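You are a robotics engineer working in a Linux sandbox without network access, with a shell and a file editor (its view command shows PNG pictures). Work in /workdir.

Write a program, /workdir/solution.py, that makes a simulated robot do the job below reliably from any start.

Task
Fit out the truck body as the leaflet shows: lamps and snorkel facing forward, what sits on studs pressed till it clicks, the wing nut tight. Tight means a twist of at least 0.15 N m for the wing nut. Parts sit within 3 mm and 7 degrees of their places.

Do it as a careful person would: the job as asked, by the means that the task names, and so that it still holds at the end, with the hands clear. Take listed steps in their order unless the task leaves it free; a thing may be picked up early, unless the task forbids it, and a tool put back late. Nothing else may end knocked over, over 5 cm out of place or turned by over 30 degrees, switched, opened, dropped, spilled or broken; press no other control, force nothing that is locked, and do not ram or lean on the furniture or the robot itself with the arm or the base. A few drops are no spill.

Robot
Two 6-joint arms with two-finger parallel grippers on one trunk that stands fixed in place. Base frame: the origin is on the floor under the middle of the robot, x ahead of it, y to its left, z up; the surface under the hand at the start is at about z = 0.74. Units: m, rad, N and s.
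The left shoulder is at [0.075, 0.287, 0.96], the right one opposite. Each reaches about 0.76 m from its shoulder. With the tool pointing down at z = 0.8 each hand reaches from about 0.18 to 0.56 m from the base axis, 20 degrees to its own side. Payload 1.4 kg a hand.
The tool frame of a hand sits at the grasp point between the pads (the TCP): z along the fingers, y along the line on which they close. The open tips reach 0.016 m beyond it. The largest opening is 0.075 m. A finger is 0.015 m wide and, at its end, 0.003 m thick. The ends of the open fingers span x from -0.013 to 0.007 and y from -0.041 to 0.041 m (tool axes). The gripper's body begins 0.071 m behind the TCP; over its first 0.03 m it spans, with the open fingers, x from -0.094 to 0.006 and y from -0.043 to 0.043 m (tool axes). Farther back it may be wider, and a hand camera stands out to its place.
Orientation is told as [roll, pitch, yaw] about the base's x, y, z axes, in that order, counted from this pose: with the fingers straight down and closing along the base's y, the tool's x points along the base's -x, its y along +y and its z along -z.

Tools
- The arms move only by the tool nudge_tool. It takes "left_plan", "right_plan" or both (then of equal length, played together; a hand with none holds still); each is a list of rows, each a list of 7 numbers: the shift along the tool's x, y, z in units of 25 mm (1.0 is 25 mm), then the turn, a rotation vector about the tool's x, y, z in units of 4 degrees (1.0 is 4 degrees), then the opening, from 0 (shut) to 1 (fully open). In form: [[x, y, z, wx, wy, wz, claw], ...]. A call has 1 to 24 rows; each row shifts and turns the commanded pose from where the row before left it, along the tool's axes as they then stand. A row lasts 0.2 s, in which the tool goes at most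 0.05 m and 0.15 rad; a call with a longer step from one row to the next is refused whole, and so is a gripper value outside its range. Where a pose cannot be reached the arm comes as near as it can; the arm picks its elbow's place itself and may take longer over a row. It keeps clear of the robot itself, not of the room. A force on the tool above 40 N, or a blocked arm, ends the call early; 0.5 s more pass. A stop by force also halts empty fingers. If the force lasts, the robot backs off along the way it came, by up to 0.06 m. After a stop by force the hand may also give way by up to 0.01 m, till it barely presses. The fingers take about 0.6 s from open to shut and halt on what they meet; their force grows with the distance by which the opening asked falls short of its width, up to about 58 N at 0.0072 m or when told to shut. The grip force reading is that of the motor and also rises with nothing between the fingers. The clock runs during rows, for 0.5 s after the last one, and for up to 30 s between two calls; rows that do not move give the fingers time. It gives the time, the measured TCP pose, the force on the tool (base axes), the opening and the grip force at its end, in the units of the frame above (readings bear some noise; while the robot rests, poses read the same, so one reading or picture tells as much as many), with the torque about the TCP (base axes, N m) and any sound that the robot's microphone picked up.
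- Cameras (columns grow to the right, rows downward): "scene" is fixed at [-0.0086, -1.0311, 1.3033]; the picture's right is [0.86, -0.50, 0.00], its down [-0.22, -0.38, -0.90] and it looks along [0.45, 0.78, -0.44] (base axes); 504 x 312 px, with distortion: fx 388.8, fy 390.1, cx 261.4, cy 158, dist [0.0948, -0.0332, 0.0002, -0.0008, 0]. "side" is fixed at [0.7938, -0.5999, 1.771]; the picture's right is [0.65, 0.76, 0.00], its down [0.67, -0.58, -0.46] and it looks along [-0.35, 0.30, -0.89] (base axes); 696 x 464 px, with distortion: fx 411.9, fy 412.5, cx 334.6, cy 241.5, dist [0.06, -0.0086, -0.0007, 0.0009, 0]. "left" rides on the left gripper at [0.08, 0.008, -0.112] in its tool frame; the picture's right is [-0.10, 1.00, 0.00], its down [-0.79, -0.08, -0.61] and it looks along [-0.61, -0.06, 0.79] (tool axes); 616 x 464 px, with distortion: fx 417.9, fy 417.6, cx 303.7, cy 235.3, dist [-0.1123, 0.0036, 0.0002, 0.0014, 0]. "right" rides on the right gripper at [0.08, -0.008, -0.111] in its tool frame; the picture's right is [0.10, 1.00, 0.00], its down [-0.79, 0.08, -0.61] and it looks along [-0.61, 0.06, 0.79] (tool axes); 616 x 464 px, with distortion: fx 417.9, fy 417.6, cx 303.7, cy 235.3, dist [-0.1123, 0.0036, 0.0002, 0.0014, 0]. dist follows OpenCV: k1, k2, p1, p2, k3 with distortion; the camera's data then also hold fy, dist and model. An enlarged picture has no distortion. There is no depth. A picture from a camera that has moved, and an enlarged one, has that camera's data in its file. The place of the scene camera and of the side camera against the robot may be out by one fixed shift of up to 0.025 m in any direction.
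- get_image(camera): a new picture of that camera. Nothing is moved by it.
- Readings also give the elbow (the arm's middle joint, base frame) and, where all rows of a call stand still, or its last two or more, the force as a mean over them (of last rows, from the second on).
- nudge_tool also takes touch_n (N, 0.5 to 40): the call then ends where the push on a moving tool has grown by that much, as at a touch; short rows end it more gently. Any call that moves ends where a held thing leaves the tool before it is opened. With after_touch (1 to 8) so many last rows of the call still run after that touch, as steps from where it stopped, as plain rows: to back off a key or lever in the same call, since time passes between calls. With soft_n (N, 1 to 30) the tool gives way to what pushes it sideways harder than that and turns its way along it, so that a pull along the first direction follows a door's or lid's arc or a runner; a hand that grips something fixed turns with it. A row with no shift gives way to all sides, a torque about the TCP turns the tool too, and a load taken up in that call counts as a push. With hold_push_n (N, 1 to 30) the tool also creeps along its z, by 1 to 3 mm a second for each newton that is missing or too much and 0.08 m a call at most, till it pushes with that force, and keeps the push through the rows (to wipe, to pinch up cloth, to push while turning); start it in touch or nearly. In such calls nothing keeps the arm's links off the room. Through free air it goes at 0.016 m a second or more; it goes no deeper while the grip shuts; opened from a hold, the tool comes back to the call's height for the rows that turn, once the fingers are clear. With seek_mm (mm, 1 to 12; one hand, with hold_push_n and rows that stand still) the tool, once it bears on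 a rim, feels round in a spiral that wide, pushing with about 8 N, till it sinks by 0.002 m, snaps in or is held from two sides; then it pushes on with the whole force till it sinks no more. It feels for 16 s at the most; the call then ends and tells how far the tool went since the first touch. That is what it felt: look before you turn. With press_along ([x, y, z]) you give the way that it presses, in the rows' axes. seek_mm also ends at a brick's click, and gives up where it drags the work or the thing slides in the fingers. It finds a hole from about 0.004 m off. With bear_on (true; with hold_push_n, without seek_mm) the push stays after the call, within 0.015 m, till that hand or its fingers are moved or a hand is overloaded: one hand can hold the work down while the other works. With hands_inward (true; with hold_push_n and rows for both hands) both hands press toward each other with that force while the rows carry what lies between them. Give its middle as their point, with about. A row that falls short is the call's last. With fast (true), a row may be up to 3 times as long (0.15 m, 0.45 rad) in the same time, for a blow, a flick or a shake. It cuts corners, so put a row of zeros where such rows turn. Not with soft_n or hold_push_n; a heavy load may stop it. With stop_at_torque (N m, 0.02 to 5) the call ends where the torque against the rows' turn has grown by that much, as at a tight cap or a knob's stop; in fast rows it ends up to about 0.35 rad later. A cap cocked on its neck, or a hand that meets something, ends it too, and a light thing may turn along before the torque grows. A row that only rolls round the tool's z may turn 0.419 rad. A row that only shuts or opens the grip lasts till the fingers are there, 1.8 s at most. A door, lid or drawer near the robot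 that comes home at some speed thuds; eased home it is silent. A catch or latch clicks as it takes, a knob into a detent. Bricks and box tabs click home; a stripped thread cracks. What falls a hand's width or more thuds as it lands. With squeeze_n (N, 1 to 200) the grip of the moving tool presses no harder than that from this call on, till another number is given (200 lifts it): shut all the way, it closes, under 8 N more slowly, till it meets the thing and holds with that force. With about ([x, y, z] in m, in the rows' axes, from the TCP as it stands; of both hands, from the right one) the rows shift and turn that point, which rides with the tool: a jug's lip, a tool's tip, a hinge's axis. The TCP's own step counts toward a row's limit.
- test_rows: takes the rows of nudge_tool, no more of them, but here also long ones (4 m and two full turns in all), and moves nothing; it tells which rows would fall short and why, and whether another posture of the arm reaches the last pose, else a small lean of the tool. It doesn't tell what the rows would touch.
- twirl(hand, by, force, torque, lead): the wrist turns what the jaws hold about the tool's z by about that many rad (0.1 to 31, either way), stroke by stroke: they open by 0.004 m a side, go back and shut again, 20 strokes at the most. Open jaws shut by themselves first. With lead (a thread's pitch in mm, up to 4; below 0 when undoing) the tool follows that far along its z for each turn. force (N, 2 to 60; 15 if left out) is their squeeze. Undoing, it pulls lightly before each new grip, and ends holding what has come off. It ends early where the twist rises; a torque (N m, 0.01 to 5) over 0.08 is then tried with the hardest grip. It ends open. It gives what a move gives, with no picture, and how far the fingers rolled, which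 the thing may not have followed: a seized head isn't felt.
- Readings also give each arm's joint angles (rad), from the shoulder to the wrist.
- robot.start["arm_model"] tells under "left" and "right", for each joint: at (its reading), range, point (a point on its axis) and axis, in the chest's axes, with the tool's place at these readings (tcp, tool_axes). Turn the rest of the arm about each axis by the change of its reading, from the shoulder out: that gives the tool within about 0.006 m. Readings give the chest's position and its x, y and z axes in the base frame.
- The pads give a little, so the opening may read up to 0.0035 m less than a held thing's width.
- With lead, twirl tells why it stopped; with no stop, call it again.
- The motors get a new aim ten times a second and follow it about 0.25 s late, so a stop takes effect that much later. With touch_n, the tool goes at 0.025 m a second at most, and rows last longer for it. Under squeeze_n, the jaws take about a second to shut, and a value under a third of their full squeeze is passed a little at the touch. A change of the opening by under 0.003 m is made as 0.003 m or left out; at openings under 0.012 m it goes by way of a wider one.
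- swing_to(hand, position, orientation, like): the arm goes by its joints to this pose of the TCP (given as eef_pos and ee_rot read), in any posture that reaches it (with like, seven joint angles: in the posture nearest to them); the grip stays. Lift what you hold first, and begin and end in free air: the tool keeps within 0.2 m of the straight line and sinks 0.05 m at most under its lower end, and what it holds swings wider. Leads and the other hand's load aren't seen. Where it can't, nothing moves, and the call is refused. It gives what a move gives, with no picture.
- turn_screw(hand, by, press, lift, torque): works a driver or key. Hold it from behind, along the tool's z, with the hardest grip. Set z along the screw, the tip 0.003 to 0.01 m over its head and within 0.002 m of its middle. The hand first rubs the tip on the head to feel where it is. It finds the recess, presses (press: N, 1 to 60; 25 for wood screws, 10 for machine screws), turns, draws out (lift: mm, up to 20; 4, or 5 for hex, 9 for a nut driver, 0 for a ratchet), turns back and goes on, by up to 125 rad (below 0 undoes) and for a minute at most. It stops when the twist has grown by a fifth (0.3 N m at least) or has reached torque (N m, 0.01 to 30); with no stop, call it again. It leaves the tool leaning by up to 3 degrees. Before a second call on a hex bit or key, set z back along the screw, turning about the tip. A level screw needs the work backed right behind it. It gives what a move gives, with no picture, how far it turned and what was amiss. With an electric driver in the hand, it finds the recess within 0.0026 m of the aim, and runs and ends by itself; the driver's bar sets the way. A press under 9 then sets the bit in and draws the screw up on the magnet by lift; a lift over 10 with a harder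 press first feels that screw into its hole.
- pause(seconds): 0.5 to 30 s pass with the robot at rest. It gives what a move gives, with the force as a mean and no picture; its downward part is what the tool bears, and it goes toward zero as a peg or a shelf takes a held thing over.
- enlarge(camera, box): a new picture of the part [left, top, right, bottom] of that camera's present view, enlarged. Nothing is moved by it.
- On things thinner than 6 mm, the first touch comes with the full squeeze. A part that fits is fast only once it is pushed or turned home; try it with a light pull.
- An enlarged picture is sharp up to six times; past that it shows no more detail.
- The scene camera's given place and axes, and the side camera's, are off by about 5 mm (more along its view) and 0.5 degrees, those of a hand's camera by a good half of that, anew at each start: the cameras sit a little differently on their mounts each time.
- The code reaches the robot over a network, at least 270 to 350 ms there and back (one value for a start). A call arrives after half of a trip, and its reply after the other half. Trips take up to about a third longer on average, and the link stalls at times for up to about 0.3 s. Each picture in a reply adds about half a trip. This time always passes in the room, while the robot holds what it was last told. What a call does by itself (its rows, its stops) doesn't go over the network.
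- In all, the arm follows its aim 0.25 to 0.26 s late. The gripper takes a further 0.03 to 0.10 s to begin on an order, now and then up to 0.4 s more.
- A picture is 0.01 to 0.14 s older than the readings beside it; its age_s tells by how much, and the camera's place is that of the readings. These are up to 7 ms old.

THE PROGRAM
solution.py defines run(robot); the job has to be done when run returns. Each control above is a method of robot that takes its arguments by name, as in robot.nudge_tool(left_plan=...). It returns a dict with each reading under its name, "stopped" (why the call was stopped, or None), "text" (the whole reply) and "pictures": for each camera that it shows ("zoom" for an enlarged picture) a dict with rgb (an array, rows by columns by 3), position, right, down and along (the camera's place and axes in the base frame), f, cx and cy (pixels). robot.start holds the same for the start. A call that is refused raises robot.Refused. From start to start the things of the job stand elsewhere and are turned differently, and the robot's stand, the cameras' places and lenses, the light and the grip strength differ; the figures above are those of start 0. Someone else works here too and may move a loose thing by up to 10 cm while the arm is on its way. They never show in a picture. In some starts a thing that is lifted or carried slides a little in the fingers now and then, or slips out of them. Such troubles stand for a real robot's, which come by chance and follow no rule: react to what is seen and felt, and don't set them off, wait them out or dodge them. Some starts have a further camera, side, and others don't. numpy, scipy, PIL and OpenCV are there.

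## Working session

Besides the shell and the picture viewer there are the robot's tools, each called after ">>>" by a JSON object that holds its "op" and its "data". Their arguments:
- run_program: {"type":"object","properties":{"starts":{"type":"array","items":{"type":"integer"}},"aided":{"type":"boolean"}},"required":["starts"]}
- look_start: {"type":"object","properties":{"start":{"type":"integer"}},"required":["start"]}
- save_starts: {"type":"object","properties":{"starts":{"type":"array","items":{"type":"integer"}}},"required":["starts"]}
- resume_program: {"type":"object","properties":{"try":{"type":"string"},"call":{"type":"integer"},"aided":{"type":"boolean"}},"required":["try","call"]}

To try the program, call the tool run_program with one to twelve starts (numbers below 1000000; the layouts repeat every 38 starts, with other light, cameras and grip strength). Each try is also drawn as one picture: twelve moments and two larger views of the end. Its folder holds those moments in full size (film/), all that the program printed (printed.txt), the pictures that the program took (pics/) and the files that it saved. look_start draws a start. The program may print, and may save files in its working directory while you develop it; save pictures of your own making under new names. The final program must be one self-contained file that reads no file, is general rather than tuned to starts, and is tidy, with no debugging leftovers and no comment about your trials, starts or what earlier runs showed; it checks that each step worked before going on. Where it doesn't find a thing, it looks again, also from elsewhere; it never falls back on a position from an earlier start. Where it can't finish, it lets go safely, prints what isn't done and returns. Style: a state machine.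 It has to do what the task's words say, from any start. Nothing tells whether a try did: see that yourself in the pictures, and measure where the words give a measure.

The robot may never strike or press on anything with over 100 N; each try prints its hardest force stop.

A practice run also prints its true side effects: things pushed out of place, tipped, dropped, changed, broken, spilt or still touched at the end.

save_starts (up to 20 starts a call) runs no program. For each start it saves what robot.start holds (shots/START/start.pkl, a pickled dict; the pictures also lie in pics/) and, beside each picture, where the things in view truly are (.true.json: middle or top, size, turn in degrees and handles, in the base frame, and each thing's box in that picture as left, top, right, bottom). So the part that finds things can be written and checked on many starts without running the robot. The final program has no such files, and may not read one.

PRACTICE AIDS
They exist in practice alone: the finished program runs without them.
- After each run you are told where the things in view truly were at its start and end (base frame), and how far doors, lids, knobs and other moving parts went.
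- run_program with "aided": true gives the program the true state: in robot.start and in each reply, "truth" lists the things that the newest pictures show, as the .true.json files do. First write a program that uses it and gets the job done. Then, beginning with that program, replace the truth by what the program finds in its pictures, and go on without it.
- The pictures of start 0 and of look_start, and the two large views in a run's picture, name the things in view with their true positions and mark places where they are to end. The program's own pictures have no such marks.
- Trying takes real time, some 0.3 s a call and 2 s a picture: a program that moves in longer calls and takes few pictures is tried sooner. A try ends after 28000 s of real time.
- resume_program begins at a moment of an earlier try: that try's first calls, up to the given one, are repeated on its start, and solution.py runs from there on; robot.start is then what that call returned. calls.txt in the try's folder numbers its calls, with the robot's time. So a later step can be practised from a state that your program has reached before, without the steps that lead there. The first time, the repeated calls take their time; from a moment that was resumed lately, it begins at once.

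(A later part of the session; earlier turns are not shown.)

```bash
cd /workdir; cat src/i_plan.py; cat src/e_parts.py
```

```text
# ---------------------------------------------------------------- choosing hands, grasps and ways round

BACK_OFF = 0.04
REGRASP = 1.5  # what it costs to put a thing down and take it anew


@dataclasses.dataclass
class Move:
    """A thing, as turned by one of its twins, is taken to a place: on its base, or on the table if there is none."""
    thing: Thing
    twin: np.ndarray
    arm: Arm
    grasp: Grasp
    place: np.ndarray
    base: Thing = None


def lean(tools):
    return np.arccos(np.clip(-tools[..., 2, 2], -1, 1))


def strain(arm, tools, rise, fine):
    """What it costs an arm to work at each of some tool poses: infinite where it cannot get there, back off and rise."""
    costs = np.full(len(tools), np.inf)
    rough, margins = backward(arm.hand, tools)
    near = np.flatnonzero(margins > -0.25)
    if len(near):
        at = displaced(tools[near], -arm.errors @ arm.effects(rough[near])[1])
        postures, margins = backward(arm.hand, np.stack([at, at @ shift(-0.025 * Z), shift(rise * Z) @ at], 1))
        margins = (margins + (0, 0.03, 0.03)).min(1)
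        good = (margins > 0.06) & (np.abs(postures - postures[:, :1]).max((1, 2)) < 0.6)
        costs[near] = np.where(good, np.clip(1.3 - margins / 0.2, 0, None), np.inf)
        if fine:  # a stretched arm is unsteady, and a wrist far from over the work gives way to a push
            points, axes, _ = chain(arm.hand, postures[:, 0])
            levers = np.abs(np.cross(axes[:, 3:5], at[:, None, :3, 3] - points[:, 3:5])[..., 2]).max(1)
            costs[near] += (0.5 / np.maximum(postures[:, 0, 2] - BEND, 0.1)) ** 2 + np.clip((levers - 0.14) / 0.04, 0, None)
    return costs + (lean(tools) / ((45 if fine else 70) * DEG)) ** 2


def tightness(sweeps, places, obstacles):
    """What it costs to squeeze the hand in between other things."""
    room = clearance(placed(places, sweeps) * (1, 1, 1, 1.1), obstacles, TABLE_Z + 0.2 * MM, 0.003)
    return np.where(room > 0.6 * MM, 1 - room / 0.003, np.inf)


class Planner:
    def __init__(self, world):
        self.world, self.arms, self.random = world, list(world.arms.values()), np.random.default_rng(0)
        self.shunned = collections.defaultdict(float)  # arms and pinches that have failed
        self.reserved = []                             # solids and poses where nothing may be put down

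    def efforts(self, grasps, places, obstacles, entry=None):
        """For each arm and grasp, the least cost of taking or leaving a thing at one of some poses, and which pose that is."""
        tools = (places[:, None] @ grasps.tools).reshape(-1, 4, 4)
        lowest = np.array([(grasps.sweeps @ np.float32([*place[2, :3], -1])).min(1) + place[2, 3] for place in places]).ravel()
        costs, which = np.full((len(self.arms), len(tools)), np.inf), np.flatnonzero((lean(tools) < 75 * DEG) & (lowest > TABLE_Z))
        for row, arm in zip(costs, self.arms):
            row[which] = strain(arm, tools[which], 0.015 + (entry or 0) * MM, entry is not None)
        which = np.flatnonzero(np.isfinite(costs).any(0))
        if len(which):
            costs[:, which] += tightness(grasps.sweeps[which % len(grasps)], places[which // len(grasps)], obstacles)
        for row, arm in zip(costs, self.arms):
            which = np.flatnonzero(np.isfinite(row))
            if len(which):
                row[which[clearance(link_balls(arm.hand, backward(arm.hand, tools[which])[0]), obstacles[:-1]) < 0.012]] = np.inf
        costs = costs.reshape(len(self.arms), len(places), len(grasps))
        return costs.min(1), costs.argmin(1)

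    def holding(self, grasps):
        return grasps.costs + np.array([[self.shunned[arm.hand, grasp.pinch] for grasp in grasps] for arm in self.arms])

    def table(self):
        """The table's axes, and the corners of the part of it on which things have been seen to stand."""
        axes = self.world.grid.pose if self.world.grid else np.eye(4)
        feet = [carry(inv(axes) @ thing.home, thing.solid.corners[(thing.solid.corners @ thing.home[2, :3]).argsort()[:8]]) for thing in self.world.things]
        return axes, np.vstack(feet).min(0)[:2], np.vstack(feet).max(0)[:2]

    def free_places(self, thing, count, near=None):
        """Poses at which a thing could lie free on the table, anywhere or close to some others, and what their narrowness costs."""
        solid, (axes, low, high) = thing.solid, self.table()
        if near is None:
            spots = carry(axes, np.c_[self.random.uniform(low, high, (12 * count, 2)), np.zeros(12 * count)])
            rests = [thing.kind.rests[k] for k in self.random.integers(len(thing.kind.rests), size=len(spots))]
            rotations = turns(2, self.random.uniform(0, 2 * np.pi, len(spots))) @ rests
        else:
            near = near[self.random.integers(len(near), size=4 * count)]
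            spots = near[:, :3, :3] @ solid.middle + near[:, :3, 3] + self.random.normal(0, 0.035, (len(near), 3))
            rotations = turns(2, self.random.normal(0, 0.3, len(near))) @ near[:, :3, :3]
        places = np.array([resting(solid, rotation, spot) for rotation, spot in zip(rotations, spots)])
        balls = placed(places, solid.balls)
        flat = carry(inv(axes), balls[..., :3])[..., :2]
        reach = cdist(spots[:, :2], [shoulder[:2] for shoulder in SHOULDERS.values()]).min(1)
        room = clearance(balls, self.world.obstacles(thing) + self.reserved, 0, 0.035)
        good = np.flatnonzero(((flat > low) & (flat < high)).all((1, 2)) & (reach > 0.17) & (reach < 0.58) & (room > 0.014))[:count]
        return places[good], 1 - room[good] / 0.035

    def route(self, things, goals, base=None):
        """The first move of the easiest way to get one of some like things to one of some poses, and its cost."""
        kind, holding = things[0].kind, self.holding(things[0].kind.grasps)
        ends = goals if base is None else base.pose @ goals
        final, goal = self.efforts(kind.grasps, ends, self.world.obstacles(*[thing for thing in things if thing.parent is not None]),
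                                   kind.entry if base else None)
        takings, twins = map(np.array, zip(*[self.efforts(kind.grasps, thing.pose @ kind.twins, self.world.obstacles(thing), None if thing.parent is None else kind.entry)
                                             for thing in things]))
        leavings, places, further = [final], [None], np.zeros(1)
        totals = (takings + holding + final)[None]
        for count in (60, 30, 30, 60, 30):
            if totals.min() < REGRASP + final.min() + 1 or not np.isfinite(final.min() + takings.min()):
                break
            best = np.argsort(totals.min((1, 2, 3))[1:])[:5] + 1
            best = [places[k] for k in best if np.isfinite(totals[k].min())]
            for place, narrow in zip(*self.free_places(things[0], count, np.array(best) if count < 60 and best else None)):
                leavings.append(self.efforts(kind.grasps, place[None], self.world.obstacles(things[0]))[0] + narrow / 4)
                places.append(place)
            hops = np.array([(leaving + holding + np.array(leavings)).min((1, 2)) for leaving in leavings]) + REGRASP
            further = dijkstra(hops, indices=0)
            totals = takings + holding + (np.array(leavings) + further[:, None, None])[:, None]
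        where, which, arm, grasp = np.unravel_index(totals.argmin(), totals.shape)
        log('PLAN', things[0].name, 'direct', totals[0].min(), 'best', totals.min(), 'further', further[where], 'take', takings.min(), 'final', final.min(), len(places))  # dev
        if not np.isfinite(totals.min()):
            raise Trouble(f'no way to move the {things[0].name} was found')
        twin = kind.twins[twins[which, arm, grasp]]
        return Move(things[which], twin, self.arms[arm], kind.grasps[grasp], *((places[where], None) if where else (goals[goal[arm, grasp]], base)))

    def aside(self, thing):
        """A move that takes a thing off the reserved part of the table."""
        kind = thing.kind
        taking, twins = self.efforts(kind.grasps, thing.pose @ kind.twins, self.world.obstacles(thing))
        places, narrow = self.free_places(thing, 90)
        totals = np.array([taking + self.holding(kind.grasps) + self.efforts(kind.grasps, place[None], self.world.obstacles(thing))[0] for place in places])
        totals += (narrow + 2 * norm(places[:, :3, 3] - thing.pose[:3, 3], axis=1))[:, None, None]
        if not np.isfinite(totals.min(initial=np.inf)):
            raise Trouble(f'no free place for the {thing.name} was found')
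        where, arm, grasp = np.unravel_index(totals.argmin(), totals.shape)
        return Move(thing, kind.twins[twins[arm, grasp]], self.arms[arm], kind.grasps[grasp], places[where])

    def way_out(self, arm, pinch):
        """A place on the table for what a hand holds, as it now lies in the fingers."""
        thing, grasps = arm.held, Grasps([Grasp(pinch, inv(arm.held.local))])
        places, narrow = self.free_places(thing, 300)
        costs = narrow + [self.efforts(grasps, place[None], self.world.obstacles(thing))[0][self.arms.index(arm), 0] for place in places]
        if not np.isfinite(costs.min(initial=np.inf)):
            raise Trouble(f'no free place for the {thing.name} was found')
        return places[costs.argmin()]

    def poke(self, thing):
        """The arm, and its tool's pose on a thing, with which to press it home."""
        pokes = thing.kind.pokes
        costs = self.efforts(pokes, thing.pose[None], self.world.obstacles(), 0)[0] + lean(pokes.tools) / (20 * DEG)
        if not np.isfinite(costs.min()):
            raise Trouble(f'the {thing.name} cannot be pressed')
        arm, which = np.unravel_index(costs.argmin(), costs.shape)
        return self.arms[arm], pokes.tools[which]


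# ---------------------------------------------------------------- the parts: how each can be held, and where it belongs

@dataclasses.dataclass(eq=False)
class Pinch:
    """Where the fingers can close on a thing (mm, in its own axes)."""
    point: tuple
    axis: np.ndarray
    width: float
    depths: tuple   # how far the fingertips may reach past the point
    cost: float = 0.0


@dataclasses.dataclass(eq=False)
class Grasp:
    pinch: Pinch
    tool: np.ndarray
    cost: float = 0.0

    @property
    def width(self):
        return self.pinch.width * MM

    def sweep(self, wider):
        """Balls for the space that the hand needs to get there with its fingers so much wider than the thing."""
        balls = hand_balls(min(self.width + wider, OPEN))
        tips = balls[(balls[:, 2] > 0.01) | (balls[:, 3] > 0.02)]
        return placed(self.tool, np.vstack([balls] + [tips - (0, 0, back, 0) for back in (0.006, 0.012, 0.02, 0.03, 0.04)]))


class Grasps(list):
    """Grasps with their poses, the spaces they need and their costs as arrays."""

    def __init__(self, grasps):
        super().__init__(grasps)
        self.tools, self.costs = np.array([grasp.tool for grasp in self]), np.array([grasp.cost for grasp in self])
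        self.sweeps = np.array([grasp.sweep(6 * MM) for grasp in self], np.float32)


def spins(count):
    return poses(turns(2, np.arange(count) * 2 * np.pi / count), np.zeros(3))


UPRIGHT = np.eye(3)


@dataclasses.dataclass(eq=False)
class Kind:
    """What is known of a kind of thing beforehand. Lengths are in mm, in the thing's own axes."""
    pieces: object
    pinches: tuple = ()
    folds: int = 1            # it is the same again after this part of a turn about its z
    pegs: tuple = ((0, 0),)   # where studs, or the walls of a holder, first meet it
    entry: float = 6          # how high over its seat they do so
    crown: tuple = None       # where a fingertip can press it home, if it clicks
    rests: tuple = (UPRIGHT,)  # how it usually lies on the table
    wobble: float = 0.3       # and by how many degrees it may lean from that

    def solid(self):
        return Solid(self.pieces())

    def twins(self):
        return spins(self.folds)

    def lies(self):
        """Every way in which it can come to rest, also after a fall."""
        found, corners = list(self.rests), self.solid.corners - self.solid.balls[:, :3].mean(0)
        ups = -ConvexHull(corners).equations[:, :3]
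        tipped = turns(2, np.arange(8) * np.pi / 4) @ rot_x(10 * DEG) @ Z
        for up in ups[(ups @ corners.T).min(1).argsort()[::-1]]:
            lie = rot_of(unit(np.cross(up, Z) + 1e-9 * X) * np.arccos(np.clip(up[2], -1, 1)))
            steady = (tipped @ lie @ corners.T).min(1).max() < (corners @ up).min() + 0.1 * MM
            if steady and (self.twins[:, :3, :3] @ up @ np.array(found)[:, 2].T).max() < np.cos(25 * DEG):
                found.append(lie)
        return found

    def grasps(self):
        """Every way to hold the thing that keeps the hand off the rest of it."""
        found = []
        for pinch in self.pinches:
            start = unit(np.cross(pinch.axis, X if abs(pinch.axis[0]) < 0.01 else Z if abs(pinch.axis[2]) < 0.01 else Y))
            for angle, side, depth in itertools.product(np.arange(-180, 180, 7.5) * DEG, SIDES, pinch.depths):
                along, across = rot_of(pinch.axis * angle) @ start, side * pinch.axis
                tool = pose(np.c_[np.cross(across, along), across, along], MM * (pinch.point + along * (depth - 16)))
                found.append(Grasp(pinch, tool, pinch.cost + 1 - depth / max(pinch.depths)))
        free = clearance(np.array([grasp.sweep(5 * MM) for grasp in found]), [(self.solid, np.eye(4))], -1) > 0.3 * MM
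        return Grasps(grasp for grasp, good in zip(found, free) if good)

    def pokes(self):
        """Ways to set the shut fingertips on its crown."""
        shut = Pinch(self.crown, Y, -6, ())
        leans = [rot_z(way) @ rot_y(tilt) @ rot_z(-way) for tilt in np.arange(0, 41, 10) * DEG for way in np.arange(8 if tilt else 1) * np.pi / 4]
        tools = (poses(np.array(leans), MM * np.array(self.crown))[:, None] @ spins(8) @ pose(DOWN, (0, 0, 0.016))).reshape(-1, 4, 4)
        return Grasps(Grasp(shut, shift(Z * (self.crown[2] * MM + MM - placed(tool, FINGER_BALLS)[:, 2].min())) @ tool) for tool in tools)


def can_kind(paint):
    pinches = Pinch((0, 0, 31), Y, 33.5, (8, 5)), Pinch((0, 0, 33), X, 15.4, (8, 5)), Pinch((0, 0, 20), Y, 33.5, (5, 2), 0.7)
    return Kind(lambda: can(paint), pinches, 2, ((0, 17), (0, -17)), 14)


def round_pinches(point, axis, about, angles, width, depths, cost=0.0):
    """Pinches on something round, whose axes are turned about it by some degrees."""
    return [Pinch(point, rot_of(about * angle * DEG) @ axis, width, depths, cost + abs(angle) / 60) for angle in angles]


KINDS = {
    'leaflet': Kind(leaflet), 'stand': Kind(stand),
    'truck': Kind(truck, [Pinch((x, side * 92.4, 80), Y, 5, (8, 5), (-x - 100) / 100) for x in (-103, -130) for side in SIDES] +
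                  [Pinch((-229.4, y, 80), X, 5, (8, 5), 1.5) for y in (-60, 0, 60)]),
    'pallet': Kind(pallet, [Pinch((side * 16, 0, 9), X, 7, (3.5, 2)) for side in SIDES], 2),
    'rack': Kind(rack, [pinch for x in (-25, 0, 22) for side in SIDES for pinch in
                        round_pinches((x, side * 77.1, 28.8), Y, X, (0, 25, -25, 45, -45), 5.6, (12, 7), abs(x) / 40)],
                 pegs=((31.6, 48), (31.6, -48), (-52.7, 58), (-52.7, -58)), crown=(-10, 0, 11)),
    'lamp': Kind(lamp, round_pinches((2.5, 0, 18.6), Y, X, (0, 15, -15, 30, -30), 20, (7, 5, 3)) +
                 [Pinch((0, 0, 18.6), X, 14, (7, 4), 0.2), Pinch((2, 0, 14.3), Z, 28.6, (6, 3), 1)],
                 crown=(3, 0, 28.6), rests=(rot_y(-90 * DEG), UPRIGHT)),
    'board': Kind(board, [Pinch((0, 0, 5), Y, 28, (3.5, 2, 0.5))], 2, ((29, 0), (-29, 0)), crown=(0, 0, 7.6)),
    'case': Kind(case, [Pinch((0, 0, 21), Y, 35, (10, 6)), Pinch((0, 0, 21), X, 57, (10, 6))], 2, ((16, 0), (-16, 0)), crown=(0, 0, 28)),
    'snorkel': Kind(snorkel, [Pinch((0, 0, z), rot_z(a * DEG) @ X, 11.4, (7, 4, 2), cost) for z, cost in ((22, 0), (42, 0.2)) for a in (0, 45, 90, 135)] +
                    [Pinch((0, 0, 63), Y, 10.4, (10, 6), 0.2)], crown=(2, 0, 70.2), rests=(rot_x(93 * DEG), rot_x(-93 * DEG), UPRIGHT), wobble=1),
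    'winch': Kind(winch, [Pinch((0, 0, 18), Y, 46, (9, 5, 3)), Pinch((0, 0, 17), X, 18, (7, 5), 0.3), Pinch((0, 0, 13), Z, 26, (7, 4), 0.7)],
                  2, ((0, 14), (0, -14)), crown=(0, 0, 26), rests=(rot_y(93 * DEG), UPRIGHT), wobble=1),
    'bull bar': Kind(bull_bar, round_pinches((0, 0, 72.8), X, Y, (0, 20, -20), 8, (10, 6)) + [Pinch((0, 0, 42), Z, 5, (5, 3), 0.5)] +
                     [Pinch((0, side * 62, z), Y, 8, (6, 4, 2), 1) for side in SIDES for z in (19, 27, 52)],
                     2, ((0, 62), (0, -62)), crown=(0, 0, 76.8), rests=(rot_y(96 * DEG), UPRIGHT)),
    'water can': can_kind('blue'), 'fuel can': can_kind('red'),
    'cooler': Kind(cooler, [Pinch((0, 0, 28), Y, 50.5, (10, 6)), Pinch((0, 0, 28), X, 35, (10, 6))], 2, ((0, 14), (0, -14)), crown=(0, 0, 36.3)),
    'extinguisher': Kind(extinguisher, [Pinch((0, 0, 28), Y, 13.6, (8, 5, 2))], 12, entry=14),
    'tyre': Kind(tyre, [Pinch((0, 0, 29), Y, 15.2, (6, 4), 0.3), Pinch((0, 34.5, 27), Y, 22.5, (7, 4))], 12, entry=42),
    'nut': Kind(wing_nut, [Pinch((0, 0, 13), Y, 32, (6, 4, 2))], 2, entry=8, rests=(rot_y(95 * DEG), UPRIGHT), wobble=8),
}

Step = collections.namedtuple('Step', 'name base at')  # a kind, what it goes on, and where (mm)

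JOB = [Step('rack', 'truck', (-8.5, 0, 149.0)),
       *[Step('lamp', 'rack', (60.3, y, 11)) for y in (57, 19, -19, -57)],
       *[Step('board', 'rack', (-10.2, y, 11)) for y in (47.2, -47.2)],
       Step('case', 'rack', (-10.2, 0, 11)), Step('snorkel', 'truck', (95.7, -79.8, 85.9)),
       Step('winch', 'truck', (226.1, 0, 35.3)), Step('bull bar', 'truck', (226.1, 0, 35.3)),
       Step('water can', 'truck', (-187.0, -52.1, 62.7)), Step('fuel can', 'truck', (-209.0, -52.1, 62.7)),
       Step('cooler', 'truck', (-113.0, -49.9, 62.7)), Step('extinguisher', 'truck', (-158.0, -52.0, 62.7)),
       Step('tyre', 'truck', (-157.0, 38.3, 62.7)), Step('nut', 'truck', (-157.0, 38.3, 96.7))]


def seats_of(step):
    """The poses on its base at which a step's part is in its place."""
    return shift(np.multiply(step.at, MM)) @ (spins(12) if step.name == 'nut' else KINDS[step.name].twins)
```

```bash
cd /workdir; cat src/f_world.py; cat dev/devlog.py; cat dev/g.sh
```

```text
# ---------------------------------------------------------------- what is where: one Kalman filter over arms, cameras and things

PALM = Shape(palm())
FINGERS = [Shape([(corners * (1, side, 1), paint, edges) for corners, paint, edges in finger()]) for side in SIDES]


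def spread_of(position, angle):
    """A covariance from standard deviations in mm and degrees."""
    return np.diag(np.r_[np.broadcast_to(position, 3) * MM, np.broadcast_to(angle, 3) * DEG] ** 2)


def spread_about(place, point, position, angle):
    """The same for turns about a point and along the world's axes, told in the axes of a pose."""
    change = adjoint(inv(place) @ shift(point))
    return change @ spread_of(position, angle) @ change.T


def resting(solid, rotation, spot, height=TABLE_Z):
    """The pose in which a solid lies on a level top with its middle over a spot."""
    return pose(rotation, np.r_[spot[:2] - (rotation @ solid.middle)[:2], height - (solid.corners @ rotation[2]).min()])


def settled(kind, place, height=TABLE_Z):
    """The nearest pose in which a thing can lie."""
    options = [(rest, place @ twin) for rest in kind.lies for twin in kind.twins]
    rest, turned = max(options, key=lambda option: option[0][2] @ option[1][2, :3])
    turn = turned[:3, :3] @ rest.T
    rotation = rot_z(np.arctan2(turn[1, 0] - turn[0, 1], turn[0, 0] + turn[1, 1])) @ rest @ turned[:3, :3].T @ place[:3, :3]
    return resting(kind.solid, rotation, carry(place, kind.solid.middle), height)


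def lying_spread(solid, place, position, yaw, tilt=0.3):
    return spread_about(place, carry(place, solid.middle), (position, position, 0.2), (tilt, tilt, yaw))


class Frame:
    """An uncertain pose that rides on a parent: an arm, another frame, or the world (None)."""

    def __init__(self, world, parent, local, spread):
        self.parent, self.local, self.slots = parent, local, world.claim(self, spread)

    def correct(self, step):
        self.local = self.local @ pose_of(step)

    @property
    def pose(self):
        return self.local if self.parent is None else self.parent.pose @ self.local

    def slopes(self, size):
        slopes = np.zeros((6, size)) if self.parent is None else adjoint(inv(self.local)) @ self.parent.slopes(size)
        slopes[:, self.slots] += np.eye(6)
        return slopes


class Thing(Frame):
    def __init__(self, world, name, local, spread):
        super().__init__(world, None, local, spread)
        self.name, self.kind, self.solid = name, KINDS[name], KINDS[name].solid
        self.home = local
        world.things.append(self)

    @property
    def middle(self):
        return carry(self.pose, self.solid.middle)

    def rides_on(self, frame):
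        return self is frame or self.parent is frame or (isinstance(self.parent, Thing) and self.parent.rides_on(frame))


class Camera(Frame):
    def __init__(self, world, name, picture, arm):
        self.name, self.gain, self.lens = name, None, {key: picture[key] for key in ('f', 'cx', 'cy')}
        self.size = np.array(np.shape(picture['rgb'])[1::-1])
        self.given = camera_pose(picture) if arm is None else inv(arm.read) @ camera_pose(picture)
        super().__init__(world, arm, self.given, spread_of(16, 0.6) if arm is None else spread_of(2.5, 0.3))

    def view(self, picture):
        view = View(picture, self.gain)
        view.camera, self.gain = self, view.gain
        view.offset = inv(self.given if self.parent is None else self.parent.read @ self.given) @ camera_pose(picture)
        return view

    def pixels(self, points):
        return points[..., :2] / np.maximum(points[..., 2:], 1e-3) * self.lens['f'] + (self.lens['cx'], self.lens['cy'])


class Arm:
    """An arm's readings, and how its tool truly lies off them: by joint offsets, play, a tilt, a shift and a wandering rest."""
    DOUBTS = np.r_[0.012, 0.012, 0.02, 0.03, 0.03, 0.03, [0.0015] * 6, [0.004] * 3, [0.018] * 3, [0.0013] * 3, [0.004] * 3]

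    def __init__(self, world, hand, reply):
        self.hand, self.errors, self.slots = hand, np.zeros(len(self.DOUBTS)), world.claim(self, np.diag(self.DOUBTS ** 2))
        self.q, self.play = read_posture(reply, hand), np.zeros(6)
        self.aim, self.learnt, self.opening, self.adrift = self.q, np.zeros((2, 6)), OPEN, True
        self.held, self.hold = None, 0.0
        self.note(reply)

    def note(self, reply):
        """Takes in the readings and tells how far the joints went."""
        self.read, self.width = read_pose(reply, self.hand), reply[self.hand + '_width']
        self.force = np.array(reply.get(self.hand + '_mean force', reply[self.hand + '_ft_force']))
        self.moment = np.array(reply[self.hand + '_moment'])
        before, self.q = self.q, read_posture(reply, self.hand)
        self.play = (self.play + (self.q - before) / 0.002).clip(-1, 1)
        return norm(self.q - before)

    @property
    def emptied(self):
        return self.width < 0.3 * self.hold

    def leads(self, q, ways):
        """How far each joint's aim must lead to move it one way (1, -1) against its friction, or to leave it at ease (0)."""
        reach = UPPER_ARM * np.sin(q[1]) + FOREARM * np.sin(q[1] + q[2] - BEND)
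        friction = np.array([0.006, max(0.074 * reach - 0.006, 0.006), 0.013, 0.017, 0.017, 0.012])
        return ways * friction + ((1 + ways) * self.learnt[0] + (1 - ways) * self.learnt[1]) / 2

    def learn(self, wanted, ways):
        self.learnt += 0.35 * np.array([ways > 0, ways < 0]) * (wanted - self.q).clip(-0.015, 0.015)
        self.learnt = 0.97 * self.learnt.clip(-0.04, 0.04)

    def correct(self, step):
        self.errors = self.errors + step

    def effects(self, q):
        """The tool's pose as read, and the shift and turn (world axes) that each error gives it."""
        points, axes, tool = chain(self.hand, q)
        joints = np.concatenate([np.cross(axes, tool[..., None, :3, 3] - points), axes], -1)
        plain = np.broadcast_to(np.eye(6), joints.shape)
        return tool, np.concatenate([joints, joints * self.play[:, None], plain, plain], -2)

    def tool(self, q):
        tool, effects = self.effects(q)
        return displaced(tool, self.errors @ effects)

    def posture(self, tool):
        """The readings at which the tool truly has this pose, and their distance from the joints' limits."""
        q, margin = backward(self.hand, tool)
        for _ in range(3):
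            q, margin = backward(self.hand, displaced(tool, -self.errors @ self.effects(q)[1]))
        return q, margin

    @property
    def pose(self):
        return self.tool(self.q)

    def slopes(self, size):
        slopes = np.zeros((6, size))
        slopes[:, self.slots] = adjoint(pose(self.pose[:3, :3].T)) @ self.effects(self.q)[1].T
        return slopes

    def balls(self):
        return np.vstack([placed(self.pose, hand_balls(self.width)), link_balls(self.hand, self.q)])


def displaced(tools, steps):
    spins = Rotation.from_rotvec(steps[..., 3:].reshape(-1, 3)).as_matrix().reshape(steps.shape[:-1] + (3, 3))
    return poses(spins @ tools[..., :3, :3], tools[..., :3, 3] + steps[..., :3])


class World:
    def __init__(self, start):
        self.spread, self.owners, self.things, self.lost = np.zeros((0, 0)), [], [], []
        self.arms = {hand: Arm(self, hand, start) for hand in HANDS}
        self.cameras = {name: Camera(self, name, picture, self.arms.get(name)) for name, picture in start['pictures'].items()}
        self.grid = None

    def claim(self, owner, spread):
        first = len(self.spread)
        self.spread = block_diag(self.spread, spread)
        self.owners.append(owner)
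        return slice(first, len(self.spread))

    def note(self, reply):
        for arm in self.arms.values():
            kept, rest = np.exp(-arm.note(reply) / 0.6), slice(arm.slots.stop - 6, arm.slots.stop)
            arm.errors[-6:] *= kept
            self.spread[rest] *= kept
            self.spread[:, rest] *= kept
            self.spread[rest, rest] += (1 - kept ** 2) * np.diag(arm.DOUBTS[-6:] ** 2)

    def doubt(self, frame, spread):
        self.spread[frame.slots, frame.slots] += spread

    def put(self, frame, parent, local, spread):
        """Forgets what was known of a frame and places it anew."""
        frame.parent, frame.local = parent, local
        self.spread[frame.slots], self.spread[:, frame.slots] = 0, 0
        self.doubt(frame, spread)

    def relabel(self, thing, twin):
        """Turns a thing's axes to others in which it is the same."""
        change, thing.local = adjoint(inv(twin)), thing.local @ twin
        self.spread[thing.slots] = change @ self.spread[thing.slots]
        self.spread[:, thing.slots] = self.spread[:, thing.slots] @ change.T

    def lay(self, thing):
        """Takes a thing to have come to rest on the table."""
        place = settled(thing.kind, thing.pose)
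        self.put(thing, None, place, lying_spread(thing.solid, place, 2.5, 3, thing.kind.wobble))

    def lose(self, thing):
        """Leaves a thing, and what rides on it, out of account till it is found again."""
        self.hand_over(thing, None)
        self.lost += [one for one in self.things if one.rides_on(thing)]
        self.things = [one for one in self.things if one not in self.lost]

    def admit(self, name, place, spread):
        """A thing that has been found, for the first time or again."""
        known = [thing for thing in self.lost if thing.name == name and thing.parent is None]
        if not known:
            return Thing(self, name, place, spread)
        self.put(known[0], None, place, spread)
        self.things += [one for one in self.lost if one.rides_on(known[0])]
        self.lost = [one for one in self.lost if one not in self.things]
        return known[0]

    def between(self, base, frame):
        """The pose of a frame in another, and its slopes with all that is uncertain."""
        size = len(self.spread)
        if base is None:
            return frame.pose, frame.slopes(size)
        place = inv(base.pose) @ frame.pose
        return place, frame.slopes(size) - adjoint(inv(place)) @ base.slopes(size)

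    def spread_between(self, base, frame):
        slopes = self.between(base, frame)[1]
        return slopes @ self.spread @ slopes.T

    def hand_over(self, frame, parent):
        """Lets a frame ride on another parent from now on."""
        frame.local, slopes = self.between(parent, frame)
        frame.parent = parent
        self.spread[frame.slots] = slopes @ self.spread
        self.spread[:, frame.slots] = self.spread @ slopes.T

    def fuse(self, base, frame, measured, information, pull=np.zeros(6)):
        """Takes in a measurement of a frame's pose in another."""
        total = np.zeros(len(self.spread))
        for _ in range(3):
            place, slopes = self.between(base, frame)
            shared = self.spread @ slopes.T
            gain = shared @ inv(np.eye(6) + information @ slopes @ shared)
            step = gain @ (information @ (slopes @ total - step_of(inv(measured) @ place)) + pull) - total
            total += step
            for owner in self.owners:
                owner.correct(step[owner.slots])
        self.spread -= gain @ information @ shared.T
        self.spread = (self.spread + self.spread.T) / 2

    def obstacles(self, *left_out):
        things = self.things + [thing for thing in self.lost if thing.name == 'truck' or thing.parent is not None]
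        solids = [(thing.solid, thing.pose) for thing in things if not any(thing.rides_on(frame) for frame in left_out)]
        return solids + [(KINDS['stand'].solid, np.eye(4))]

    def named(self, name):
        return [thing for thing in self.things if thing.name == name]

    # -------- pictures

    def scene(self, eye):
        """The things, then each hand's palm and two fingers, as a camera at this pose has them."""
        scene = [(thing.solid, thing.pose) for thing in self.things]
        for arm in self.arms.values():
            tool = arm.pose
            scene += [(PALM, tool)] + [(shape, tool @ shift(side * Y * arm.width / 2)) for shape, side in zip(FINGERS, SIDES)]
        return [(shape, inv(eye) @ place) for shape, place in scene]

    def expose(self, view):
        """Evens out the camera's exposure by the paints that the view should show."""
        eye = view.camera.pose @ view.offset
        pixels = view.size * (np.indices((24, 24)).reshape(2, -1).T + 0.5) / 24
        rays = view.rays(pixels)
        _, which, _, paint, _ = cast(self.scene(eye), rays)
        spots = on_plane(inv(eye) @ shift(TABLE_Z * Z), rays)[:, :2]
        known = np.where(which < 0, (np.abs(spots - (0.5, -0.1)) < (0.25, 0.55)).all(1), which < len(self.things))
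        weights = known / PAINT_SPREADS[paint, 0] ** 2 * np.where(PAINT_TONES[paint, 0] > 5, 1, 0.2)
        if known.sum() > 40:
            ratios = (np.exp(PAINT_TONES[paint, 0]) - 42) / (view.colours(pixels).sum(1) + 3)
            order = ratios.argsort()
            view.brighten(np.clip(ratios[order[np.searchsorted(weights[order].cumsum(), 0.4 * weights.sum())]], 0.5, 1.5))
            view.factor = ratios[order[np.searchsorted(weights[order].cumsum(), 0.4 * weights.sum())]]  # dev

    def accept(self, view, frame, match, floor, offset=np.eye(4)):
        """Fuses a match in a view, allowing for the faults of the model."""
        soften, change = inv(np.eye(6) + match.information @ floor), adjoint(inv(offset))
        self.fuse(view.camera, frame, view.offset @ match.place @ inv(offset),
                  change.T @ soften @ match.information @ change, change.T @ soften @ match.pull)

    def see_grid(self, view):
        eye, floor = view.camera.pose @ view.offset, spread_of(0.2, 0.03)
        if self.grid is None:
            match = GridMatch(view, inv(eye) @ shift((0.45, 0, TABLE_Z)), spread_of((300, 300, 15), (4, 4, 30)), self.scene(eye))
            if match.quality < 0.5 or match.length < 100:
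                return False
            found = eye @ match.place
            self.grid = Frame(self, None, pose(rot_z(vector_of(found[:3, :3])[2]), (*found[:2, 3], TABLE_Z)), spread_of((100, 100, 0), (0, 0, 20)))
        else:
            spread = self.spread_between(view.camera, self.grid) + spread_of(0.5, 0.1)
            match = GridMatch(view, inv(eye) @ self.grid.pose, spread, self.scene(eye))
            log('   grid', view.camera.name, match.quality, match.length, getattr(match, 'surprise', 0))  # dev
            if match.quality < 0.5 or match.length < 80 or match.surprise > 35:
                return False
            if max(spread[0, 0], spread[1, 1]) > (0.2 * PITCH) ** 2:  # one line may be taken for the next
                floor = spread_of((500, 500, 0.2), 0.03)
        self.accept(view, self.grid, match, floor)
        return True

    def see_fingers(self, view):
        """Sets a hand's camera right against the fingers that it shows."""
        arm = view.camera.parent
        for k, side in enumerate(SIDES):
            scene, offset = self.scene(view.camera.pose @ view.offset), shift(side * Y * arm.width / 2)
            index, change = len(self.things) + 3 * HANDS.index(arm.hand) + 1 + k, adjoint(inv(offset))
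            spread = change @ self.spread_between(view.camera, arm) @ change.T + spread_of(0.3, 0.2)
            match = Match(view, scene, index, spread, search(view, scene, index, spread)[0])
            log('   finger', arm.hand, match.quality, match.length, match.surprise)  # dev
            if match.quality > 0.4 and match.surprise < 30:
                self.accept(view, arm, match, spread_of(0.4, 0.3), offset)

    def see(self, view, thing, least=0.45):
        """Looks for a thing where it should be: True if it is there, False if not, None if it is out of sight."""
        scene, index = self.scene(view.camera.pose @ view.offset), self.things.index(thing)
        outline = Outline(view, scene, index, 150)
        if len(outline) < 12:
            return None
        floor = spread_about(np.eye(4), thing.solid.middle, 0.15, np.hypot(0.05, 0.15 * MM / thing.solid.radius / DEG))
        spread = self.spread_between(view.camera, thing) + floor
        slopes = outline.slopes(view, scene[index][1])[1]
        wide = np.einsum('ni,ij,nj->n', slopes, spread, slopes).mean() > 2.5 ** 2
        guesses = [None] + ([search(view, scene, index, spread)[0]] if wide else [])
        match = max((Match(view, scene, index, spread, guess) for guess in guesses), key=lambda match: match.quality - 0.005 * match.surprise)
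        log('   see', view.camera.name, thing.name, 'wide' * int(wide), match.quality, match.length / MM, match.surprise, step_of(inv(scene[index][1]) @ match.place) * UNITS)  # dev
        if match.length < min(1.2 * thing.solid.radius, 0.1):
            return None
        if match.quality < least or match.surprise > 30:
            return False
        self.accept(view, thing, match, floor)
        return True


# ---- development aids
import pickle, time
UNITS = np.r_[[1e3] * 3, [1 / DEG] * 3]
_LOG = {'file': None, 'trace': [], 't': 0.0, 'calls': 0}


def log(*items):
    def fmt(v):
        if isinstance(v, (float, np.floating)): return f'{v:.2f}'
        if isinstance(v, np.ndarray): return '[' + ' '.join(f'{x:.2f}' if abs(x) < 100 and x != round(x) else f'{x:.0f}' for x in v.ravel()) + ']'
        return str(v)
    if _LOG['file'] is None: _LOG['file'] = open('log.txt', 'w', buffering=1)
    print(f"{_LOG['t']:6.1f}", *map(fmt, items), file=_LOG['file'])


def trace(driver, control, arguments):
    r = driver.reply; _LOG['t'] = r['time_s']
    _LOG['trace'].append({'control': control, 't': r['time_s'], 'hand': arguments.get('hand') or ('left' if 'left_plan' in arguments else 'right'),
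                          **{h: (a.q.copy(), a.aim.copy(), a.learnt.copy(), a.force.copy(), a.width) for h, a in driver.world.arms.items()}})
    known = ('time_s', 'left', 'right', 'chest', 'stops so far')
    extra = [l for l in r['text'].split('\n') if not l.startswith(known)]
    if extra or r['stopped']: log('  !!', control, r['stopped'], extra)


def snap(world, view, things=None, name=None):
    if not _LOG.get('snap', True): return
    scene = world.scene(view.camera.pose @ view.offset)
    im = (255 * (view.rgb.clip(0, 255) / 255) ** .7).astype(np.uint8)
    for k, t in enumerate(world.things):
        if things is None or t in things:
            for u in Outline(view, scene, k, 300).pixels: im[int(round(u[1])), int(round(u[0]))] = (255, 0, 255) if t.parent in world.arms.values() else (0, 255, 0)
    if name is None:
        _LOG['calls'] += 1; name = f"v{_LOG['calls']:03d}_{int(_LOG['t'])}_{view.camera.name}.jpg"; log('   ->', name)
    if name: cv2.imwrite(name, im[..., ::-1], [1, 85])
    if name and globals().get('DUMP', True):
        arm = view.camera.parent
        pickle.dump(dict(pic={**view.picture, 'rgb': cv2.imencode('.jpg', np.ascontiguousarray(view.picture['rgb']), [1, 97])[1]}, C=view.camera.pose, rel=view.offset, gain=view.gain,
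                         mount=view.camera.local, hand=arm and arm.hand, w=arm and arm.width, grid=world.grid and world.grid.pose, truth=_LOG.get('truth'), t=_LOG['t'], q=arm and arm.q,
                         arms={h: (a.pose, a.width) for h, a in world.arms.items()},
                         things=[(t.slots.start, t.name, t.pose, 'held' if isinstance(t.parent, Arm) else t.parent and t.parent.slots.start) for t in world.things]), open(name[:-3] + 'pk', 'wb'))
    return im


import io, zlib, base64, os


class _P(pickle.Pickler):
    def persistent_id(self, o):
        if isinstance(o, type) and globals().get(o.__name__) is o: return ('class', o.__name__)
        if isinstance(o, Kind): return ('kind', next(n for n, k in KINDS.items() if k is o))
        if isinstance(o, Counted): return ('robot', 0)
        if isinstance(o, Pinch):
            for n, k in KINDS.items():
                for i, pinch in enumerate(k.pinches):
                    if pinch is o: return ('pinch', n, i)
        if isinstance(o, Solid): return ('solid', next(n for n, k in KINDS.items() if k.__dict__.get('solid') is o))


class _U(pickle.Unpickler):
    def persistent_load(self, p):
        if p[0] == 'robot': return _LOG.get('robot')
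        if p[0] == 'pinch': return KINDS[p[1]].pinches[p[2]]
        return globals()[p[1]] if p[0] == 'class' else KINDS[p[1]] if p[0] == 'kind' else KINDS[p[1]].solid


def _rebuild(cls):


def freeze(o):
    f = io.BytesIO(); _P(f, 4).dump(o); return zlib.compress(f.getvalue(), 1)


def thaw(b):
    return _U(io.BytesIO(zlib.decompress(b))).load()


def keep_case(tag, world, view=None, **info):
    if not _LOG.get('cases', True): return
    _LOG['case'] = _LOG.get('case', 0) + 1
    v = view and (view.camera.name, {**view.picture, 'rgb': cv2.imencode('.jpg', np.ascontiguousarray(view.picture['rgb']), [1, 97])[1]})
    open(f"c{_LOG['case']:03d}_{tag}.z", 'wb').write(freeze((world, v, info)))
    log('   case', _LOG['case'])


def load_case(path):
    world, v, info = thaw(open(path, 'rb').read())
    view = v and world.cameras[v[0]].view({**v[1], 'rgb': cv2.imdecode(v[1]['rgb'], 1)})
    return world, view, info


class Counted:
    """The robot, with its calls counted."""
    def __init__(self, robot): self.robot, self.start, self.Refused, self.count = robot, robot.start, robot.Refused, 0
    def __getattr__(self, name):
        def call(**arguments):
            self.count += 1; r = getattr(self.robot, name)(**arguments); _LOG['t'] = r.get('time_s', _LOG['t']); _LOG['truth'] = r.get('truth', _LOG.get('truth')); return r
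        return call


TRUE = {'truck': 'truck body', 'rack': 'roof rack', 'lamp': 'spot lamp', 'board': 'recovery board', 'case': 'cargo case', 'cooler': 'cool box',
        'extinguisher': 'model extinguisher', 'tyre': 'spare tyre', 'nut': 'wing nut'}


def truly(thing):
    """The true middle less the believed one (mm), and what else the truth tells."""
    t = _LOG.get('truth') or []
    t = [e for e in (t['things'] if isinstance(t, dict) else t) if e['name'] == TRUE.get(thing.name, thing.name) and 'centre' in e]
    if not t: return 'TRUE -'
    e = min(t, key=lambda e: norm(thing.middle - e['centre']))
    return f"TRUE {((e['centre'] - thing.middle) / MM).round(1).tolist()} c {e['centre']} yaw {e['yaw']} tilt {e['tilt']} z {e['foot_top_z']}"


def checkpoint(driver, tag, extra=None):
    n = getattr(driver.robot, 'count', 0)
    open(f'k{n:04d}_{tag.replace(" ", "")}.z', 'wb').write(freeze((driver.world, n, extra))); log('== checkpoint', n, tag)


def begin(robot):
    robot = Counted(robot); extra = None
    if 'RESUME' in globals():
        world, robot.count, extra = thaw(base64.b64decode(RESUME))
    else: world = World(robot.start)
    for a in world.arms.values(): a.__dict__.setdefault('learnt', np.zeros((2, 6)))
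    driver = Driver(robot, world); surveyor = Surveyor(driver)
    return world, driver, surveyor, extra


def guarded(function, world):
    import traceback
    t0 = time.process_time()
    try: function()
    except Exception: print(traceback.format_exc()[-700:]); log(traceback.format_exc())
    print('t', _LOG['t'], 'cpu', round(time.process_time() - t0), 'pics', _LOG['calls'])
    pickle.dump([(t.name, t.pose) for t in world.things], open('world.pkl', 'wb')); pickle.dump(_LOG['trace'], open('trace.pkl', 'wb'))


def keep(job, tag=''):
    n = getattr(job.driver.robot, 'count', 0)
    job.driver.reply = {k: v for k, v in job.driver.reply.items() if k not in ('pictures', 'truth')}
    open(f'j{n:04d}_{len(job.fitted)}{tag}.z', 'wb').write(freeze((job, n))); log('== keep', n, len(job.fitted), tag)
    if len(job.fitted) >= globals().get('UNTIL', 99) or sum(job.failures.values()) >= globals().get('FAILS', 99): raise SystemExit


def run(robot):
    import traceback
    robot = _LOG['robot'] = Counted(robot); t0 = time.process_time()
    if 'RESUME' in globals():
        got = thaw(base64.b64decode(RESUME))
        if len(got) == 3: job, robot.count = Job(robot, got[0]), got[1]
        else: job, robot.count = got
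        fresh = Job(robot, job.world)
        for a, b in ((job, fresh), (job.driver, fresh.driver), (job.planner, fresh.planner), (job.surveyor, fresh.surveyor), (job.hands, fresh.hands), (job.world, World(robot.start))):
            for k, v in b.__dict__.items(): a.__dict__.setdefault(k, v)
        for a in job.world.arms.values(): a.__dict__.setdefault('learnt', np.zeros((2, 6))); a.__dict__.setdefault('hold', 0)
        job.hands.surveyor, job.hands.driver, job.surveyor.driver = job.surveyor, job.driver, job.driver
        state = getattr(job, globals().get('STATE', 'choose'))
    else: job = Job(robot, World(robot.start)); state = job.survey
    try:
        if 'hook' in globals(): state = hook(job) or state
        job.run(state)
    except SystemExit: pass
    except Exception: print(traceback.format_exc()[-600:]); log(traceback.format_exc())
    print('t', _LOG['t'], 'cpu', round(time.process_time() - t0), 'pics', _LOG['calls'], 'fitted', len(job.fitted), 'failures', sum(job.failures.values()))
    pickle.dump([(t.name, t.pose) for t in job.world.things], open('world.pkl', 'wb')); pickle.dump(_LOG['trace'], open('trace.pkl', 'wb'))
#!/bin/bash
# g.sh run [pattern]: the main events of a run
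grep -nE "${2:-TROUBLE|PLAN|TAKE|FIT|ENTERED|LEFT|POKE|PUT|!!|keep|press|Error}" /workdir/runs/$1*/log.txt | sed 's/^.*log.txt://; s/; the commanded.*//' | cut -c1-${3:-175}
```

```bash
cd /workdir; sed -n 490,560p runs/037_start19/log.txt | cut -c1-260
```

```text
 465.8    see right rack wide 0.74 482.22 1.41 [-0.79 -0.15 -0.46 0.06 -0.17 0.02]
 465.8    see right lamp wide 0.78 113.70 10.32 [0.98 0.34 0.11 -0.26 -5.11 -1.72]
 465.8    -> v093_465_right.jpg
 465.8 LEFT lamp True True [-0.92 0.14 -0.70 -0.81 -4.59 -1.29] TRUE [-4.5, -1.4, 1.3] c [0.471, -0.098, 0.916] yaw -91.0 tilt 0 z [0.901, 0.93]
 465.8 == keep 182 2 
 465.8 PLAN lamp direct 3.41 best 3.41 further 0.00 take 0.00 final 0.28 211
 465.8 TAKE lamp right (2.5, 0, 18.6) [0 0.97 -0.26] lean 22.33 q [1.13 0.77 1.84 0.84 1.71 -0.44]
 484.9    grid right 0.91 813.39 6.20
 484.9    see right truck  0.69 21.35 1.27 [0.18 0.21 -0.28 -0.09 0.02 -0.01]
 484.9    see right case  0.78 216.65 0.40 [-0.08 -0.10 0.11 0.02 0.07 0.05]
 484.9    see right extinguisher  0.65 135.11 2.76 [-0.18 0.18 -0.01 -0.13 0.61 -0.12]
 484.9    see right lamp  0.61 185.88 6.20 [-0.02 -0.03 0.47 -0.06 0.38 0.83]
 484.9    -> v094_484_right.jpg
 484.9    see right lamp  0.81 184.60 6.50 [0.29 -0.20 0.19 -0.38 0.23 1.10]
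 484.9    -> v095_484_right.jpg
 487.3    see right lamp  0.81 184.95 5.29 [0.26 -0.05 0.14 -0.30 0.42 1.00]
 487.3    -> v096_487_right.jpg
 488.9     trim 33.53 [4 71 38 -18 46 3] [1 0 0 0 1 0]
 490.0     trim 33.37 [3 71 38 -19 45 3] [0 0 0 -0 -0 0]
 491.0     trim 33.24 [3 71 38 -19 45 3] [0 0 0 -0 -0 0]
 492.1     trim 33.12 [3 71 38 -19 45 3] [-0 -0 0 0 -0 0]
 493.1     trim 33.00 [3 71 38 -19 45 3] [0 0 1 -0 0 0]
 493.1   settled 5 32.64
 494.1    see right lamp  0.81 185.11 6.29 [0.27 -0.03 0.40 -0.21 0.43 0.89]
 494.1    -> v097_494_right.jpg
 495.8     trim 47.86 [0 110 51 -54 53 0] [0 1 -0 0 -0 2]
 496.9     trim 47.77 [0 110 51 -54 54 0] [0 1 3 0 0 0]
 497.9     trim 46.85 [0 109 50 -55 54 0] [1 0 0 0 0 -1]
 498.9     trim 46.72 [0 108 50 -55 54 0] [0 -0 1 -1 -0 0]
 500.0     trim 46.54 [0 108 49 -56 55 0] [0 -0 0 0 -0 0]
 500.0   settled 5 46.49
 501.8   shut 0.00 of 20.00 34.40 [-10.56 -1.58 -44.66 -2.01 -4.78 0.56]
 501.8 TROUBLE fetch the fingers missed the lamp
 501.8 == keep 202 2 
 501.8 PLAN lamp direct 3.40 best 3.40 further 0.00 take 0.00 final 0.27 211
 501.8 TAKE lamp right (2.5, 0, 18.6) [0 0.97 -0.26] lean 22.17 q [1.14 0.76 1.85 0.85 1.70 -0.44]
 511.7    grid right 0.91 605.93 5.65
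 511.7    see right truck  0.80 62.76 1.68 [0.08 0.30 -0.03 -0.05 -0.05 -0.00]
 511.7    see right board  0.14 100.65 0.87 [-0.05 -0.23 -0.07 0.01 0.01 0.08]
 511.7    see right pallet  0.45 19.82 2.20 [0.33 -0.00 0.51 -0.01 -0.05 0.01]
 511.7    see right case  0.77 248.24 1.02 [-0.13 -0.04 0.27 -0.12 0.09 0.05]
 511.7    see right extinguisher  0.61 134.15 2.00 [-0.20 0.19 -0.05 0.12 0.53 0.07]
 511.7    see right lamp wide 0.54 169.95 0.63 [0.23 0.49 0.06 0.77 -0.41 -0.21]
 511.7    -> v098_511_right.jpg
 511.7    see right lamp  0.81 165.38 2.46 [0.51 -0.20 0.06 -0.47 -0.65 -0.01]
 511.7    -> v099_511_right.jpg
 516.3    see right lamp wide 0.83 158.77 9.49 [1.26 -1.39 1.66 -0.49 0.69 -0.04]
 516.3    -> v100_516_right.jpg
 518.2     trim 26.48 [0 70 20 -30 34 0] [2 -0 -2 3 -2 -0]
 519.2     trim 27.24 [0 72 21 -32 36 0] [-0 -0 -0 0 0 -0]
 520.3     trim 27.31 [0 72 22 -32 36 0] [-1 -0 0 -1 -0 -0]
 521.3     trim 27.39 [0 72 22 -31 36 0] [0 -0 0 -0 0 0]
 522.4     trim 27.39 [0 72 22 -31 36 0] [0 0 -0 -0 -0 0]
 522.4   settled 5 27.43
 525.0    see right lamp wide 0.84 185.56 5.94 [-0.38 -0.54 0.09 -0.33 1.45 -0.04]
 525.0    -> v101_525_right.jpg
 526.7     trim 21.45 [0 59 14 -30 25 0] [0 -0 -2 2 0 0]
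 527.8     trim 21.92 [0 60 15 -31 25 0] [-0 -1 -0 -0 -0 -0]
 528.8     trim 22.18 [0 61 15 -31 25 0] [-0 1 -1 1 0 -0]
 529.8     trim 22.29 [0 61 15 -30 25 0] [0 0 -1 1 -0 0]
 530.9     trim 22.45 [0 61 16 -31 25 0] [-0 0 -0 -0 0 -0]
 530.9   settled 5 22.51
 532.5   shut 0.00 of 20.00 39.00 [-4.08 -0.43 -21.91 0.23 -2.99 0.36]
 532.5 TROUBLE fetch the fingers missed the lamp
 537.9 == keep 224 2 
```

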